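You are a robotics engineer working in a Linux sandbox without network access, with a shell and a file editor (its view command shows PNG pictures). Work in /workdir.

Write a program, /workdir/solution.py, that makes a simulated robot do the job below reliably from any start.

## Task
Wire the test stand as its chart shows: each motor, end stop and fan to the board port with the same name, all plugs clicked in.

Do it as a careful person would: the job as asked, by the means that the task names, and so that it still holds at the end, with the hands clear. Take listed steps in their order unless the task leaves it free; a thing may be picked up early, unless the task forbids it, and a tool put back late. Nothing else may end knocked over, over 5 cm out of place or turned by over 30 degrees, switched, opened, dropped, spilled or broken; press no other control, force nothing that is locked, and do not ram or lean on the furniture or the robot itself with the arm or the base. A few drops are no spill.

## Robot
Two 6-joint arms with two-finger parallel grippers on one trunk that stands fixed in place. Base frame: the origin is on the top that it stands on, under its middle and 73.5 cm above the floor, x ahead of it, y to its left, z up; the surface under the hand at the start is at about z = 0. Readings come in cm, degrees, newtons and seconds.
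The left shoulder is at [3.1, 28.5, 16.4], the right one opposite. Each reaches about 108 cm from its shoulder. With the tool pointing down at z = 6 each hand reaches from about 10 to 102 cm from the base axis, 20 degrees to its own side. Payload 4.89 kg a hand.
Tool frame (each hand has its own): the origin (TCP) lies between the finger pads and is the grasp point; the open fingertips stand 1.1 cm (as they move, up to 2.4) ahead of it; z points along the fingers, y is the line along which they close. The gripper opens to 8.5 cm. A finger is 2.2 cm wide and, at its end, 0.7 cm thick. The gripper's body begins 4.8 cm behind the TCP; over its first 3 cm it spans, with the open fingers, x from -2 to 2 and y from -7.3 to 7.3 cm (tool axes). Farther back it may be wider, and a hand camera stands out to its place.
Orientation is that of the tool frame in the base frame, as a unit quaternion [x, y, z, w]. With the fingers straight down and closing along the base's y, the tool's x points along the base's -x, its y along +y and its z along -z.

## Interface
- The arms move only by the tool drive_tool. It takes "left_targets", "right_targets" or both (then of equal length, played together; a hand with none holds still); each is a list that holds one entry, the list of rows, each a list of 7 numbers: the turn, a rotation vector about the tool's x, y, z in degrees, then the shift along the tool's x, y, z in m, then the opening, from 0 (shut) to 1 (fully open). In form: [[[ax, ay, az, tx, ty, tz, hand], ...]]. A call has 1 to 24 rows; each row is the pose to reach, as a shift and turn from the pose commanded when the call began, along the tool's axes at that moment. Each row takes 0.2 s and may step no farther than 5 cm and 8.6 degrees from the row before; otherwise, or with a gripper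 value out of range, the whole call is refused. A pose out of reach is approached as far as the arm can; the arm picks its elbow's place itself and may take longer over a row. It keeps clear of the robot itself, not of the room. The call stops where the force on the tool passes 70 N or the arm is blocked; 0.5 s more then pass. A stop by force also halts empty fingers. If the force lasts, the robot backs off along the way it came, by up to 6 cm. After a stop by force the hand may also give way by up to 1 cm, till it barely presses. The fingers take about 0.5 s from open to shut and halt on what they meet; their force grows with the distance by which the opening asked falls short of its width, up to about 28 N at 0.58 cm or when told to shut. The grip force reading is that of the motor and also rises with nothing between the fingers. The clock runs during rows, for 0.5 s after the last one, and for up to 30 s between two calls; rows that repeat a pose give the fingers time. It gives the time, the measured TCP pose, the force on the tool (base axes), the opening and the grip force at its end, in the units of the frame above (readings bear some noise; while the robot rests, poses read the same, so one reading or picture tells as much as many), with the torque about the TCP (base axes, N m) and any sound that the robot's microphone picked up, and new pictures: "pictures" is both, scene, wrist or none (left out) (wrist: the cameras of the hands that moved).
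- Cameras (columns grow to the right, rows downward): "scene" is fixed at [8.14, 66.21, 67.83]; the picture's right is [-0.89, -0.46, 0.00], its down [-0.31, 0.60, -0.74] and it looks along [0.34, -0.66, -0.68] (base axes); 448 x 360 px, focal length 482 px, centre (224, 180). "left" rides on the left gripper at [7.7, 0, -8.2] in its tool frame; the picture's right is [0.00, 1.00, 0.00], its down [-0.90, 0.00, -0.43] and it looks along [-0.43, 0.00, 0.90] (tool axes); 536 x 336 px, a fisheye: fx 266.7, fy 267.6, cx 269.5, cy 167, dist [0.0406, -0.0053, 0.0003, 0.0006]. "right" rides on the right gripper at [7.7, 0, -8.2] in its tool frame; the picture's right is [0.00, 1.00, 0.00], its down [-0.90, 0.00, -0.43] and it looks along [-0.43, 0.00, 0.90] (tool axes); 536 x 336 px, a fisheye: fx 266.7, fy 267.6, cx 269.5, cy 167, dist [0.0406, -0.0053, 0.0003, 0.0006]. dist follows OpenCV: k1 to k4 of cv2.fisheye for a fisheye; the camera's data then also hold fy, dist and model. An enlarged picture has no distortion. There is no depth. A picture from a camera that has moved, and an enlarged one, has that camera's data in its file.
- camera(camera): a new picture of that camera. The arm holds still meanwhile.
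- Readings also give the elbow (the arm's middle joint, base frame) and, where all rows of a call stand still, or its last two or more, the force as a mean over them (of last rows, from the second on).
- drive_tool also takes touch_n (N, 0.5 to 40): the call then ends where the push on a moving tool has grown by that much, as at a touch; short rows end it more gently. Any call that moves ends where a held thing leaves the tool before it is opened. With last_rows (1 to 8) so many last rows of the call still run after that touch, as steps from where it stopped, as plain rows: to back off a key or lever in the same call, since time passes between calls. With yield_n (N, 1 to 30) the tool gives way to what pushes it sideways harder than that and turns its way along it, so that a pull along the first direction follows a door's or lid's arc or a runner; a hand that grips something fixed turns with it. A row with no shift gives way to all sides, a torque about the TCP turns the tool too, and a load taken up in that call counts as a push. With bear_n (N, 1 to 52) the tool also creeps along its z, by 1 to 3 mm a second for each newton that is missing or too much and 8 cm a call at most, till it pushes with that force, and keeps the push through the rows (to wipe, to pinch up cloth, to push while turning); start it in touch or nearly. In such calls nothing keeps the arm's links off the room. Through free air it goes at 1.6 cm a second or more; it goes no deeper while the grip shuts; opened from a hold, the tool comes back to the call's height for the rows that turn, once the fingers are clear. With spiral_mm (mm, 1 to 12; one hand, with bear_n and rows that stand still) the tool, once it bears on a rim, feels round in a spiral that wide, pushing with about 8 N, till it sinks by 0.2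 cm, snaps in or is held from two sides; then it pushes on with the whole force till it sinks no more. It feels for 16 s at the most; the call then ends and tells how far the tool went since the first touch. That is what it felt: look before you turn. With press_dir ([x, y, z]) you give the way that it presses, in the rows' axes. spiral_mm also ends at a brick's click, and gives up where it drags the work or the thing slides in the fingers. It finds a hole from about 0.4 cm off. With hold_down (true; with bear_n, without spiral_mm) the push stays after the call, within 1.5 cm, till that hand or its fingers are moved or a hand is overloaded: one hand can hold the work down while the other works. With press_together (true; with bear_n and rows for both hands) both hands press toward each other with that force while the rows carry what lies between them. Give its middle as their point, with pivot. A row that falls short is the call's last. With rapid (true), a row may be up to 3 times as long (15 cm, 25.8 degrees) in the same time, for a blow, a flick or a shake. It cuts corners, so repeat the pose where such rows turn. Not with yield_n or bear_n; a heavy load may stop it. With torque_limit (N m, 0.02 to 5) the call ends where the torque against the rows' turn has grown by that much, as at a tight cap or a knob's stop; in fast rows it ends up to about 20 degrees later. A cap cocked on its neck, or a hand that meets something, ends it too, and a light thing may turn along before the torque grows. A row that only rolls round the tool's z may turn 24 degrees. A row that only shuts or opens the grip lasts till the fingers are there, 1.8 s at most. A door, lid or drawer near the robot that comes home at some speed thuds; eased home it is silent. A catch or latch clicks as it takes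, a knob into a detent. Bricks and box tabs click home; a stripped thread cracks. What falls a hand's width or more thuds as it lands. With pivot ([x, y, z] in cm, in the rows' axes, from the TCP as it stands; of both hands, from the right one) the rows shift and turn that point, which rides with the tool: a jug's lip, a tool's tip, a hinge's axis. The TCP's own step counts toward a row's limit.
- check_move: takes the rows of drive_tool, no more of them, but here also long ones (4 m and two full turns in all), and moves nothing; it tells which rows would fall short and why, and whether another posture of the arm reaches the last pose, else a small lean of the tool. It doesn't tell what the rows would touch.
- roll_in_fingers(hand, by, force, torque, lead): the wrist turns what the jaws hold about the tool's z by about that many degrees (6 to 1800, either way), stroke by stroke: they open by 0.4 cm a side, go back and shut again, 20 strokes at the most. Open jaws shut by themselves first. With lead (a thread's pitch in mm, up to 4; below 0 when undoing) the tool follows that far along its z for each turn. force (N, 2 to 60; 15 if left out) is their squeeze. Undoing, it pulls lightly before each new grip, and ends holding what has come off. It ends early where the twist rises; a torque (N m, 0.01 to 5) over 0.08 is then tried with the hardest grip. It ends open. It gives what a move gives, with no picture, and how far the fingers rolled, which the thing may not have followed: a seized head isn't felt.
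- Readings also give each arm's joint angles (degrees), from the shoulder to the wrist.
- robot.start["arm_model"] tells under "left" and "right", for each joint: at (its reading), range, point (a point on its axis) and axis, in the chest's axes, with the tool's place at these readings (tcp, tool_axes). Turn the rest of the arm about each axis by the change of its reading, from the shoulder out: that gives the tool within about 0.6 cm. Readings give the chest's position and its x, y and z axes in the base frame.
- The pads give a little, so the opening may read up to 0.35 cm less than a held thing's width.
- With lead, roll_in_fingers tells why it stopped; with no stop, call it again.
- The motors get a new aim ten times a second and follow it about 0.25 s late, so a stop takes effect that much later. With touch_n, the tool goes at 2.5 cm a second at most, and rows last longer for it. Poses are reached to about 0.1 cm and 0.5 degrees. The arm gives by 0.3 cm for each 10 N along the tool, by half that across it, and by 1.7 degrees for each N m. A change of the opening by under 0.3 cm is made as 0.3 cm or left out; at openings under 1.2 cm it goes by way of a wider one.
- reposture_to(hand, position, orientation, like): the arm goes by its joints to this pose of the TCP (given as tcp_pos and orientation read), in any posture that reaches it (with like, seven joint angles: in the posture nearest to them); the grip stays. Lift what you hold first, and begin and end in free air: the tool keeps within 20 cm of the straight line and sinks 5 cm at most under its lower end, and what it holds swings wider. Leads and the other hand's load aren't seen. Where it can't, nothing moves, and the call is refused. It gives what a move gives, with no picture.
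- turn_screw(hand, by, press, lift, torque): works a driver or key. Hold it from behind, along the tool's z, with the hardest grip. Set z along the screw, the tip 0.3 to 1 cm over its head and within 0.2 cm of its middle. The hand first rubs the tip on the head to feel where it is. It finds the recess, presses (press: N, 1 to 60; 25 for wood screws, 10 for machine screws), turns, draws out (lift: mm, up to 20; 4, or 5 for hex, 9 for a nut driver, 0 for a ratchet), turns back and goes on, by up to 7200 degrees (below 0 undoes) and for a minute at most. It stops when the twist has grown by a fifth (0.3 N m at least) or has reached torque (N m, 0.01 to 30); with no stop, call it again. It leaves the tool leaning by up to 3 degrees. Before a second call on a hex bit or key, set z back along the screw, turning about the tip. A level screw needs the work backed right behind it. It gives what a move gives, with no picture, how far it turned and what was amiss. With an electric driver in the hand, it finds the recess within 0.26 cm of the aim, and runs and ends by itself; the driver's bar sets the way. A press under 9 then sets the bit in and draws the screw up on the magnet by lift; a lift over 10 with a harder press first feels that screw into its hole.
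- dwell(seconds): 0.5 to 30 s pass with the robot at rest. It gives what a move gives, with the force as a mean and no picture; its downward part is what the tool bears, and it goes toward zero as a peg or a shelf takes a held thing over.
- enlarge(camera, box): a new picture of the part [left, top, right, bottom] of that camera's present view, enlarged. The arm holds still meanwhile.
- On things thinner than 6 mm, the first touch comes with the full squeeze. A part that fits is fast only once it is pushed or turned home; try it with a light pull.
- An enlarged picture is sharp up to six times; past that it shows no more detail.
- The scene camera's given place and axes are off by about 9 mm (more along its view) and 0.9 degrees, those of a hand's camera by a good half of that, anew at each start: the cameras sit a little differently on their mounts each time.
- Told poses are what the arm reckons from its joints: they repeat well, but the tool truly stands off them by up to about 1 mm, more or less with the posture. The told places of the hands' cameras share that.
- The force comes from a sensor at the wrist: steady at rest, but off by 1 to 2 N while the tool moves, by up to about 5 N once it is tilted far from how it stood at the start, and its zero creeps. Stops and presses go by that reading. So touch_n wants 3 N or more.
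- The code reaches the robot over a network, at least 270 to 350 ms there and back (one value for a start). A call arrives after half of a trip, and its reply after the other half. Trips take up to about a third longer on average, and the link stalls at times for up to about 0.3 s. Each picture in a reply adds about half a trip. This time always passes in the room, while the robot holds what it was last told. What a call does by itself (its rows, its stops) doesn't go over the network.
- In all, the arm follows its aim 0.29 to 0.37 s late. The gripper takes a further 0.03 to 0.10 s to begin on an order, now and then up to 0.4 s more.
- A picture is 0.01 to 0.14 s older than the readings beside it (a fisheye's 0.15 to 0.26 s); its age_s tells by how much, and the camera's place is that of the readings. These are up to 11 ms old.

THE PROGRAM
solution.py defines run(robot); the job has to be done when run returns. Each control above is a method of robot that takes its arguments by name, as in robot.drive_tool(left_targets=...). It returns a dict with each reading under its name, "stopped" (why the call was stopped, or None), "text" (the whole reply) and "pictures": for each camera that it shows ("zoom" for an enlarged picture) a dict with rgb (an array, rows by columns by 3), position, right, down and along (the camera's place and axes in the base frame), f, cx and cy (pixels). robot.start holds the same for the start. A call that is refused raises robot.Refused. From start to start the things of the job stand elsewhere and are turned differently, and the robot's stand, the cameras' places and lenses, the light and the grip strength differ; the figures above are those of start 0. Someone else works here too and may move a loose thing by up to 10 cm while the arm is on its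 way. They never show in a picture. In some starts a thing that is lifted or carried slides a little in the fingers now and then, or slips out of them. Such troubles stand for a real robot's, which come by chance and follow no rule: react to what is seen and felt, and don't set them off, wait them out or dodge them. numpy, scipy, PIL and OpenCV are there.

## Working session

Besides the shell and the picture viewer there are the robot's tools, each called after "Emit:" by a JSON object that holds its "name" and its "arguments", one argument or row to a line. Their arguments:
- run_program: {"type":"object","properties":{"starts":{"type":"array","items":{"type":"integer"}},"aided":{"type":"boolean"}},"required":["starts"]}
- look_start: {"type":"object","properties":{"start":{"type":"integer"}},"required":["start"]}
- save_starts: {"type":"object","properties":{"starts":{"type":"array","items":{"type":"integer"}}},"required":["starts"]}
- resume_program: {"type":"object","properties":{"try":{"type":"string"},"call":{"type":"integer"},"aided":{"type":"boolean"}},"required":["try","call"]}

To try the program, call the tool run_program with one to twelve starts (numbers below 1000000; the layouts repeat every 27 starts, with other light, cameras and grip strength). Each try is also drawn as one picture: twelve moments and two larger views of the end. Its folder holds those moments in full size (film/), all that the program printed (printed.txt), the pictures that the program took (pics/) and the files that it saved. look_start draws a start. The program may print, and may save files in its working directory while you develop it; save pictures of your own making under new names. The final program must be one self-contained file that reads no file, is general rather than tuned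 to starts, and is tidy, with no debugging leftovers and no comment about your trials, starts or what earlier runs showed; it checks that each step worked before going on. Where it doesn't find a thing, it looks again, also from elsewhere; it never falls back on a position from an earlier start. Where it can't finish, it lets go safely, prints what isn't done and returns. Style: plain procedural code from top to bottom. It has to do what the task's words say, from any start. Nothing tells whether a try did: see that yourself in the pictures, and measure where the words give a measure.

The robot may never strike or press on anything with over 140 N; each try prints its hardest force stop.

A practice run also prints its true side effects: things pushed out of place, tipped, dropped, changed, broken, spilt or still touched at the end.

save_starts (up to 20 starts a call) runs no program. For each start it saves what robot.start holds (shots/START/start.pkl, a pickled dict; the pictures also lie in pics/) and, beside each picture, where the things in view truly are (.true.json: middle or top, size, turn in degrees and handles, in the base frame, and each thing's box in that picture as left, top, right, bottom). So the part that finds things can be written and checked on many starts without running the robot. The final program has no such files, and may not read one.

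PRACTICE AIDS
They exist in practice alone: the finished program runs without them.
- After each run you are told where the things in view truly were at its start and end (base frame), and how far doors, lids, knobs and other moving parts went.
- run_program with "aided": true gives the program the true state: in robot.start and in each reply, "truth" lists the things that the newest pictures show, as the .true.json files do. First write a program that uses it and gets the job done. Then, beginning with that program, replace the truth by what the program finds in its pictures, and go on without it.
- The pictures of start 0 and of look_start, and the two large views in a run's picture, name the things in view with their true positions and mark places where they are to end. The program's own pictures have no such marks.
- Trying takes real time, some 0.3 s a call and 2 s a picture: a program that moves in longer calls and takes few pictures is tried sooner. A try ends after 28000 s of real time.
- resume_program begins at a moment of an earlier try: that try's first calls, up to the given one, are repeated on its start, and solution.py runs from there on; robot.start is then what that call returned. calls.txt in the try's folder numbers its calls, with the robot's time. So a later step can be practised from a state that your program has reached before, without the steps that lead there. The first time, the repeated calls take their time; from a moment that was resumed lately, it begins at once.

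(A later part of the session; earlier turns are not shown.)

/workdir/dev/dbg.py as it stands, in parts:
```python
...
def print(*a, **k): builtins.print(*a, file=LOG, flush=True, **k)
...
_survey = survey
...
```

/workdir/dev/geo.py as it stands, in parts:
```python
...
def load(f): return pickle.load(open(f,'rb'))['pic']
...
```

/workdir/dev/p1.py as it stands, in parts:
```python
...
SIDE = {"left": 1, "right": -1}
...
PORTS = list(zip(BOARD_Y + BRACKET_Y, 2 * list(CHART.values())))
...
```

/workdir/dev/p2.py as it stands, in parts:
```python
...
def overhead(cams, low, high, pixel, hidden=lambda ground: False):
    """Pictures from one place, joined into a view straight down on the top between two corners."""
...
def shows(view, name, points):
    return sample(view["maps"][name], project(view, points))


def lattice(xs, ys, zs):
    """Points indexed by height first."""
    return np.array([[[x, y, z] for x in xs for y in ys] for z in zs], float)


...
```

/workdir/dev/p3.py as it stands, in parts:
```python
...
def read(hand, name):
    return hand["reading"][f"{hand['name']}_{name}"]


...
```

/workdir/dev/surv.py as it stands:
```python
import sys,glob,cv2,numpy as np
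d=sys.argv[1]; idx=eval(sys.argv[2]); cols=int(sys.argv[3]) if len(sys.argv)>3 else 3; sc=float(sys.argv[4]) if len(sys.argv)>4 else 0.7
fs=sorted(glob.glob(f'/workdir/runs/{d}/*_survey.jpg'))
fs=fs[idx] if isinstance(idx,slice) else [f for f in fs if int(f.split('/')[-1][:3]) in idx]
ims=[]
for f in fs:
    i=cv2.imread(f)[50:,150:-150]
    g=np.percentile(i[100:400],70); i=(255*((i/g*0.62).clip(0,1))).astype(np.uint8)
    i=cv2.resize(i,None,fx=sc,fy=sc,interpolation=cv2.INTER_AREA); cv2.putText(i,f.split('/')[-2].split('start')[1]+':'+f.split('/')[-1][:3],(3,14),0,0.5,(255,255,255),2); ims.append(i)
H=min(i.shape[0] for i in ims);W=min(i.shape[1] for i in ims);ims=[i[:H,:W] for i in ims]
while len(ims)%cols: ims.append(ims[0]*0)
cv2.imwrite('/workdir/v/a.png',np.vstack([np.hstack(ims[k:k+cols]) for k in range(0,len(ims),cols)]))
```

```bash
cd /workdir; python3 dev/lg.py 015_start0 0 80; python3 dev/surv.py 015_start0 'slice(0,12)' 3 0.7
```

```text
calibrate [43.2 -1.6  0.   0.5] [43.43 -2.11 -0.02 -0.08] [-0.08  0.42 -1.1 ] [0.55 0.03 0.7 ] 0.95
#1 D [-18 12 -32] [-27 12 -7] w0.27
#2 D [-17 16 -33] [-25 10 17] w0.27
#3 Pb [-9 6 -2] 16.4 w1.41 0.82:12!snap
#7 Pb [-5 4 -35] 1.6 w1.41 0.86:12!snap
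#11 D [-19 12 -6] [-25 12 43] w0.27
#12 Pb [-16 30 -2] 21.2 w1.41 0.86:18!snap
#16 Pb [-9 30 75] 4.8 w1.41 0.90:9!snap
#20 D [-15 16 -30] [-21 20 -30] w0.27
#21 D [-20 16 -18] [-23 18 -18] w0.27
#22 D [-25 19 -10] [-27 22 -10] w0.27
#23 D [-25 24 -29] [-28 25 -29] w0.27
#24 D [-23 23 -28] [-23 26 -3] w0.27
#25 Py [-20 26 -5] 25.8 w1.41 0.85:10!snap
#29 Py [-15 14 -63] 8.0 w1.41 0.91:16!snap
#33 Pr [-19 7 -65] 30.4 w1.41 0.91:16!snap
#37 11.2 0.0:[-24 22]>11.2 Pr [-24 22 -185] 11.2 short@-20.3,19.6,15.4 w0.0 XX
#39 11.2 0.6:[-24 22]>11.2 Pr [-24 22 -185] 11.2 short@-20.2,19.6,15.5 w0.0 XX
#41 11.2 1.2:[-24 22]>11.2 Pr [-24 22 -185] 11.2 short@-20.1,19.6,15.3 w0.0 XX
#43 D [-21 22 -11] [-21 25 -61] w0.23
#44 Pr [-23 28 136] 11.2 w1.41 0.77:16!snap
calibrate [43.2 -1.6  0.   0.5] [43.39 -1.92 -0.08  0.22] [ 0.78  0.18 -0.25] [ 0.06 -1.08 -0.79] 0.93
#48 D [-16 -11 -31] [-28 -10 -6] w0.27
#49 Pb [-17 -13 -2] -16.4 w1.41 0.68:9!snap
#53 -1.6 0.0:[-21 -5]>-1.6 Pb [-21 -5 105] -1.6 w1.41 0.03:-0 0.21:-0 0.25:7 0.26:13 0.26:20 0.32:27 0.41:30 0.67:31 0.94:30 1.24:29 1.24:36 1.20:1 XX
#57 -1.6 2.6:[-21 -6]>-1.6 D [-21 -14 -76] [-18 -15 -101] touch@-21.4,-13.6,2.8 w0.0 XX
#58 -1.6 2.6:[-21 -6]>-1.6 D [-22 -11 -71] [-19 -12 -121] touch@-22.0,-11.0,3.6 w0.0 XX
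#59 -1.6 2.6:[-21 -6]>-1.6 D [-21 -15 -74] [-19 -18 -99] touch@-20.8,-15.5,2.8 w0.0 XX
#60 -1.6 2.6:[-21 -6]>-1.6 D [-20 -17 -75] [-17 -19 -100] touch@-20.3,-17.4,2.7 w0.0 XX
#61 -1.6 2.6:[-21 -6]>-1.6 D [-22 -9 83] [-22 -3 33] touch@-22.5,-8.7,3.6 w0.0 XX
#62 -1.6 2.6:[-21 -6]>-1.6 D [-20 -19 -60] [-15 -19 -85] touch@-19.6,-19.2,2.7 w0.0 XX
#63 -1.6 2.6:[-21 -6]>-1.6 D [-21 -14 -75] [-18 -14 -100] touch@-21.2,-13.9,2.7 w0.0 XX
#64 -1.6 2.6:[-21 -6]>-1.6 D [-22 -12 -75] [-19 -13 -125] touch@-21.7,-11.5,3.6 w0.0 XX
#65 -1.6 2.6:[-21 -6]>-1.6 Pb [-21 -6 65] -1.6 w1.41 0.03:0 0.31:0 0.31:7 0.31:14 0.32:20 0.33:27 0.44:32 0.37:0 XX
#69 D [-21 -16 -74] [-18 -17 -99] w0.23
#70 Pb [-15 -7 28] -1.6 w1.41 0.89:11!snap
#74 Pb [-12 -30 -18] -21.2 w1.41 0.82:12!snap
#78 Pb [-13 -29 -94] -4.8 w1.41 0.92:26!snap
missing []
```

View /workdir/v/a.png

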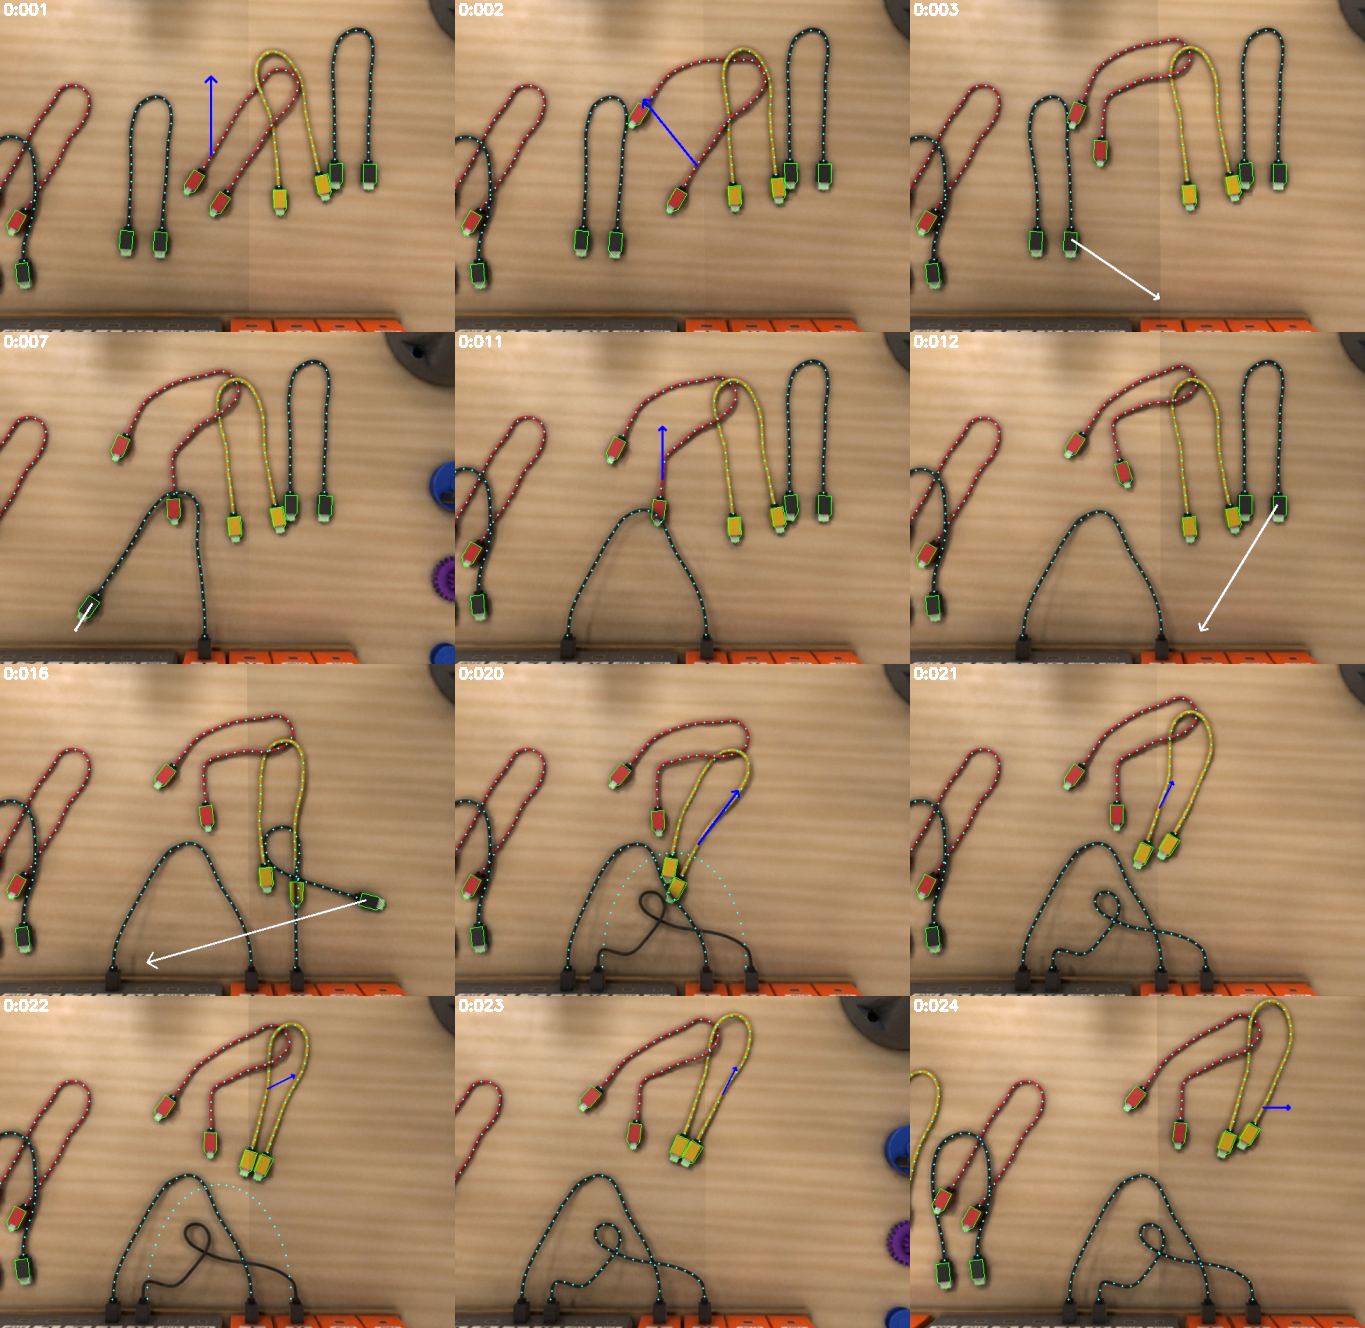

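```bash
cd /workdir; grep -h "push" runs/015_start*/log.txt | sed 's/\[.*//' | awk '{$1="";print}' | cut -c1-150 | awk 'NR%2==0 || !/snap/' | head -70
```

```text
 -0.04:0 0.11:4 0.23:9 0.26:15 0.44:17 0.86:12!snap 0.87:-1
 0.02:0 0.18:4 0.24:8 0.31:12 0.66:10 0.90:9!snap 0.90:1
 -0.05:0 0.19:3 0.25:6 0.38:10 0.61:12 0.69:15 0.91:16!snap 0.92:3
 0.05:-0 0.20:4 0.29:9 0.40:13 0.53:18 0.77:16!snap 0.78:1
 0.03:-0 0.21:-0 0.25:7 0.26:13 0.26:20 0.32:27 0.41:30 0.67:31 0.94:30 1.24:29 1.24:36 1.20:1
 0.03:0 0.31:0 0.31:7 0.31:14 0.32:20 0.33:27 0.44:32 0.37:0
 0.00:0 0.22:3 0.24:7 0.42:9 0.67:10 0.89:11!snap 0.89:1
 0.02:1 0.21:4 0.25:9 0.42:13 0.52:18 0.69:19 0.70:26 0.92:26!snap 0.92:-0
 0.05:-0 0.23:2 0.30:8 0.49:7 0.79:8!snap 0.79:-1
 0.06:1 0.19:3 0.32:5 0.51:7 0.77:7!snap 0.78:3
 0.07:2 0.15:5 0.23:10 0.41:13 0.73:10!snap 0.73:1
 0.04:1 0.32:3 0.34:7 0.42:12 0.48:18 0.52:25 0.65:27 0.66:34 0.68:-1
 0.03:2 0.10:5 0.10:13 0.10:18 0.10:27 0.12:33 0.12:2
 0.02:3 0.12:7 0.19:11 0.30:16 0.39:19 0.68:19 0.83:23!snap 0.84:0
 0.15:1 0.29:3 0.45:6 0.63:8 0.89:7!snap 0.89:-2
 0.04:1 0.24:3 0.30:9 0.53:10 0.73:11 0.91:14!snap 0.91:-2
 0.01:3 0.10:6 0.16:12 0.33:13 0.33:19 0.70:16!snap 0.76:1
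 0.02:3 0.14:6 0.26:9 0.34:13 0.61:12!snap 0.61:1
 0.03:-0 0.12:5 0.22:9 0.44:11 0.45:17 0.82:13!snap 0.83:-2
 0.04:-1 0.15:2 0.24:7 0.44:9 0.71:7 0.85:10!snap 0.86:0
 0.08:-1 0.19:1 0.28:7 0.44:9 0.68:9 0.92:9!snap 0.93:-0
 0.03:1 0.16:5 0.22:9 0.34:13 0.44:17 0.78:14!snap 0.79:2
 0.04:1 0.20:4 0.24:9 0.39:11 0.59:11 0.74:15 0.89:18!snap 0.88:2
 0.05:1 0.20:4 0.23:9 0.39:11 0.73:10!snap 0.72:1
 0.05:1 0.15:4 0.25:9 0.43:10 0.69:10 0.84:12!snap 0.84:2
 -0.14:9 -0.08:13 0.00:18 -0.13:4
 0.07:1 0.20:4 0.27:9 0.44:12 0.54:15 0.62:21 0.91:19!snap 0.92:-2
 0.06:1 0.15:5 0.23:10 0.32:15 0.51:15 0.79:14!snap 0.93:-5
 0.02:1 0.07:6 0.07:15 0.00:1
 -0.01:1 0.06:6 0.06:14 0.06:20 0.07:2
 0.06:1 0.17:5 0.26:10 0.50:11 0.78:10!snap 0.80:-1
 -0.01:0 0.17:3 0.25:8 0.35:11 0.50:14 0.81:12!snap 0.82:2
 0.07:1 0.20:5 0.20:10 0.46:11 0.59:13 0.86:13!snap 0.85:2
 0.05:3 0.14:6 0.20:12 0.40:14 0.40:20 0.81:12!snap 0.83:1
 0.04:-0 0.27:4 0.33:8 0.41:13 0.45:17 0.56:20 0.56:28 0.69:29 0.72:34 0.74:4
 -0.02:-0 0.18:2 0.25:7 0.31:12 0.32:18 0.40:25 0.40:28 0.52:32 0.53:4
 0.06:1 0.20:3 0.23:9 0.41:11 0.53:14 0.89:11!snap 0.90:2
 0.01:0 0.20:4 0.25:8 0.34:13 0.45:16 0.52:20 0.90:16!snap 0.89:3
 0.03:2 0.14:4 0.32:9 0.42:13 0.78:10!snap 0.78:-2
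 0.06:1 0.24:3 0.34:7 0.46:10 0.76:10!snap 0.76:1
 0.00:1 0.13:3 0.21:7 0.40:12 0.60:12 0.87:12!snap 0.87:-2
 0.05:2 0.20:3 0.34:6 0.45:9 0.74:8!snap 0.75:1
 -0.00:2 0.10:6 0.30:8 0.52:8 0.76:9!snap 0.77:-1
 0.00:-1 0.15:0 0.14:9 0.15:14 0.14:23 0.14:29 0.18:37 0.12:-1
 -0.03:-1 0.16:2 0.30:5 0.35:9 0.45:16 0.59:20 0.59:26 0.61:31 0.68:35 0.69:1
 0.01:-1 0.13:1 0.24:5 0.42:7 0.62:8 0.86:8!snap 0.86:1
 0.01:1 0.01:7 0.01:12 0.02:19 0.02:2
 0.02:-2 0.17:2 0.24:7 0.36:10 0.45:15 0.68:14 0.85:18!snap 0.86:-0
 0.01:-3 0.06:3 0.06:8 0.06:16 0.06:1
 0.07:2 0.19:4 0.27:8 0.40:12 0.59:10 0.83:11!snap 0.89:2
 0.07:1 0.17:4 0.28:8 0.38:12 0.53:15 0.53:22 0.92:17!snap 0.92:2
 0.02:1 0.18:5 0.24:9 0.28:14 0.49:16 0.87:12!snap 0.92:-1
 -0.01:1 0.17:4 0.25:9 0.35:13 0.45:16 0.65:17 0.83:19!snap 0.83:3
 -0.00:1 0.17:5 0.24:8 0.38:10 0.74:10!snap 0.74:-0
 0.01:0 0.21:4 0.25:9 0.45:10 0.76:9!snap 0.75:0
 -0.01:1 0.14:4 0.23:7 0.31:13 0.41:16 0.67:15 0.90:17!snap 0.90:-1
 -0.04:1 0.16:3 0.25:7 0.37:11 0.55:12 0.78:12!snap 0.79:2
```

```bash
cd /workdir; tail -5 runs/015_start0/calls.txt | cut -c1-300; ls runs/015_start0 | grep -v '^[0-9]'; head -c 1500 runs/015_start0/printed.txt; python3 - <<'E'
import pickle
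d=pickle.load(open('/workdir/shots/0/start.pkl','rb'))
print(d.keys()); print(d['arm_model']['left'])
E
```

```text
1091 1946.7 s enlarge
1092 1948.3 s drive_tool
1093 1950.2 s drive_tool
1094 1951.8 s drive_tool
1095 1953.8 s drive_tool
calls.txt
film
film.png
log.txt
pics
printed.txt
solution.py
dict_keys(['stopped', 'text', 'clock', 'left_tcp_pos', 'left_orientation', 'left_ft_force', 'left_ft_torque', 'left_gripper_width', 'left_grasp_force', 'left_joint angles', 'left_elbow', 'right_tcp_pos', 'right_orientation', 'right_ft_force', 'right_ft_torque', 'right_gripper_width', 'right_grasp_force', 'right_joint angles', 'right_elbow', 'chest position', 'chest axes', 'pictures', 'arm_model'])
{'at': [12.1, 2.62, 0.0, 83.08, 85.65, 90.1, 12.18], 'range': [[-170.0, 170.0], [-95.0, 112.0], [0.0, 0.0], [2.0, 164.0], [-66.0, 273.0], [-170.0, 170.0], [-175.0, 175.0]], 'point': [[6.0, 42.0, 0.0], [3.11, 28.51, 0.0], [3.11, 28.51, 0.0], [7.75, 40.91, 42.46], [45.97, 32.71, 45.4], [43.31, 20.3, 45.4], [53.08, 18.22, 35.39]], 'axis': [[0.0, 0.0, -1.0], [0.2096, 0.9778, 0.0], [0.0, 0.0, 0.0], [0.2096, 0.9778, 0.0], [-0.2096, -0.9778, 0.0], [0.9778, -0.2096, -0.001], [0.0006, -0.0019, 1.0]], 'slides': [False, False, False, False, False, False, False], 'tcp': [53.08, 18.25, 21.18], 'tool_axes': [[-1.0, -0.0014, 0.0006], [-0.0014, 1.0, 0.0019], [-0.0006, 0.0019, -1.0]]}
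```

```bash
cd /workdir/dev; cat > t14.py <<'E'
import pickle,glob,sys,time
exec(open('p1.py').read()+open('p2.py').read())
np.set_printoptions(suppress=True,precision=2,linewidth=170)
on,off=[],[]
for f in sorted(glob.glob('../runs/015_start*/*_survey.pkl'))[::3]:
    d=pickle.load(open(f,'rb')); view=overhead(*d['args'])
    for y,c in PORTS:
        back = lattice([-1.9], y + np.array([-0.4, 0, 0.4]), (2.6, 2.9))
        if shows(view,'unseen',back).max()>0.1: continue
        v=shows(view,c,back).mean()
        (on if y in d['plugged'] else off).append((round(float(v),2),f.split('start')[1][:-11],y))
print(len(on),len(off)); print(sorted(on)[:25]); print(sorted(off)[::-1][:25])
E
time python3 t14.py; grep -h "pinch 1\.[0-35-9]" ../runs/015_start*/log.txt | sort | uniq -c | sort -k3 | head -30; grep -n "pinch 1\.[0-35-9]" ../runs/015_start*/log.txt | cut -d: -f1 | uniq -c
```

```text
993 1135
[(0.0, '0/049', 25.8), (0.0, '0/049', 30.4), (0.0, '0/058', 30.4), (0.0, '0/061', 25.8), (0.0, '0/061', 30.4), (0.0, '0/064', 25.8), (0.0, '0/064', 30.4), (0.0, '0/070', 25.8), (0.0, '0/070', 30.4), (0.0, '0/082', 25.8), (0.0, '0/082', 30.4), (0.0, '0/085', 25.8), (0.0, '0/085', 30.4), (0.0, '0/088', 25.8), (0.0, '0/088', 30.4), (0.0, '0/093', 30.4), (0.0, '0/105', 25.8), (0.0, '0/105', 30.4), (0.0, '17/101', 25.8), (0.0, '17/101', 30.4), (0.0, '17/107', 25.8), (0.0, '17/107', 30.4), (0.0, '17/116', 25.8), (0.0, '17/116', 30.4), (0.0, '17/122', 30.4)]
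[(0.89, '17/131', 21.2), (0.38, '17/035', 4.8), (0.35, '17/017', 4.8), (0.35, '17/014', 4.8), (0.34, '17/060', 4.8), (0.32, '17/038', 4.8), (0.3, '17/066', 4.8), (0.3, '17/023', 4.8), (0.29, '17/044', 4.8), (0.28, '17/083', 4.8), (0.27, '17/092', 4.8), (0.27, '17/078', 4.8), (0.27, '17/051', 4.8), (0.27, '17/029', 4.8), (0.26, '17/032', 4.8), (0.25, '17/057', 4.8), (0.25, '17/048', 4.8), (0.24, '17/072', 4.8), (0.24, '17/054', 4.8), (0.23, '17/035', -4.8), (0.23, '17/026', 4.8), (0.2, '17/041', 4.8), (0.19, '17/060', -4.8), (0.09, '17/078', -4.8), (0.08, '17/083', -4.8)]
      1    pinch 1.2 z2.42
      1    pinch 1.2 z2.45
      1    pinch 1.2 z2.67
      1    pinch 1.2 z3.00
      1    pinch 1.2 z3.02
      1    pinch 1.21 z2.65
      1    pinch 1.21 z2.67
      2    pinch 1.21 z2.68
      1    pinch 1.21 z2.69
      1    pinch 1.21 z2.71
      1    pinch 1.21 z2.72
      1    pinch 1.21 z2.74
      1    pinch 1.21 z2.76
      1    pinch 1.22 z2.65
      2    pinch 1.22 z2.67
      1    pinch 1.22 z2.68
      1    pinch 1.22 z2.73
      1    pinch 1.25 z2.44
      1    pinch 1.25 z2.64
      1    pinch 1.25 z2.68
      1    pinch 1.25 z2.69
      2    pinch 1.25 z2.74
      6 ../runs/015_start17/log.txt
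     14 ../runs/015_start22/log.txt
      5 ../runs/015_start5/log.txt
real	0m27.973s
user	0m27.779s
sys	0m0.944s
```

```bash
cd /workdir/dev; cat > t14.py <<'E'
import pickle,glob,sys,time
exec(open('p1.py').read()+open('p2.py').read())
np.set_printoptions(suppress=True,precision=2,linewidth=170)
on,off=[],[]
for f in sorted(glob.glob('../runs/015_start*/*_survey.pkl'))[::3]:
    d=pickle.load(open(f,'rb')); view=overhead(*d['args'])
    for y,c in PORTS:
        if y*SIDE[d['name']]>0: continue
        back = lattice([-1.95], y + np.array([-0.4, 0, 0.4]), (2.5, 2.7))
        if shows(view,'unseen',back).max()>0.1: continue
        v=shows(view,c,back).mean()
        (on if y in d['plugged'] else off).append((round(float(v),2),f.split('start')[1][:-11],y))
print(len(on),len(off)); print(sorted(on)[:25]); print(sorted(off)[::-1][:15])
print(np.percentile([o[0] for o in on],[1,5,25,50]))
E
time python3 t14.py; python3 - <<'E'
import cv2,numpy as np
ims=[cv2.imread(f'/workdir/runs/015_start{s}/{n:03d}_survey.jpg')[380:,250:-150] for s,n in ((17,35),(0,43))]
cv2.imwrite('/workdir/v/a.png',cv2.resize(np.vstack(ims),None,fx=2,fy=2))
E
```

```text
455 609
[(0.0, '9/033', 4.8), (0.0, '9/039', 4.8), (0.0, '9/045', 4.8), (0.0, '9/051', 4.8), (0.1, '5/136', -11.2), (0.1, '5/149', -11.2), (0.11, '17/128', -25.8), (0.12, '5/133', -11.2), (0.13, '2/083', -25.8), (0.13, '22/078', 30.4), (0.14, '17/122', -25.8), (0.14, '22/072', 25.8), (0.14, '5/100', -25.8), (0.14, '5/124', -25.8), (0.14, '5/143', -11.2), (0.15, '9/045', 25.8), (0.16, '22/131', -25.8), (0.16, '5/140', -11.2), (0.17, '22/131', -11.2), (0.17, '5/146', -11.2), (0.18, '22/136', -25.8), (0.18, '5/106', -25.8), (0.18, '5/110', -25.8), (0.18, '9/088', -25.8), (0.19, '22/069', 25.8)]
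[(0.67, '17/017', 4.8), (0.66, '17/014', 4.8), (0.54, '17/035', 4.8), (0.5, '17/060', 4.8), (0.5, '17/038', 4.8), (0.5, '17/023', 4.8), (0.49, '17/078', 4.8), (0.46, '17/083', 4.8), (0.46, '17/066', 4.8), (0.46, '17/044', 4.8), (0.45, '17/092', 4.8), (0.45, '17/029', 4.8), (0.44, '17/057', 4.8), (0.44, '17/032', 4.8), (0.43, '17/051', 4.8)]
[0.1  0.18 0.68 0.76]
real	0m27.696s
user	0m27.913s
sys	0m0.786s
```

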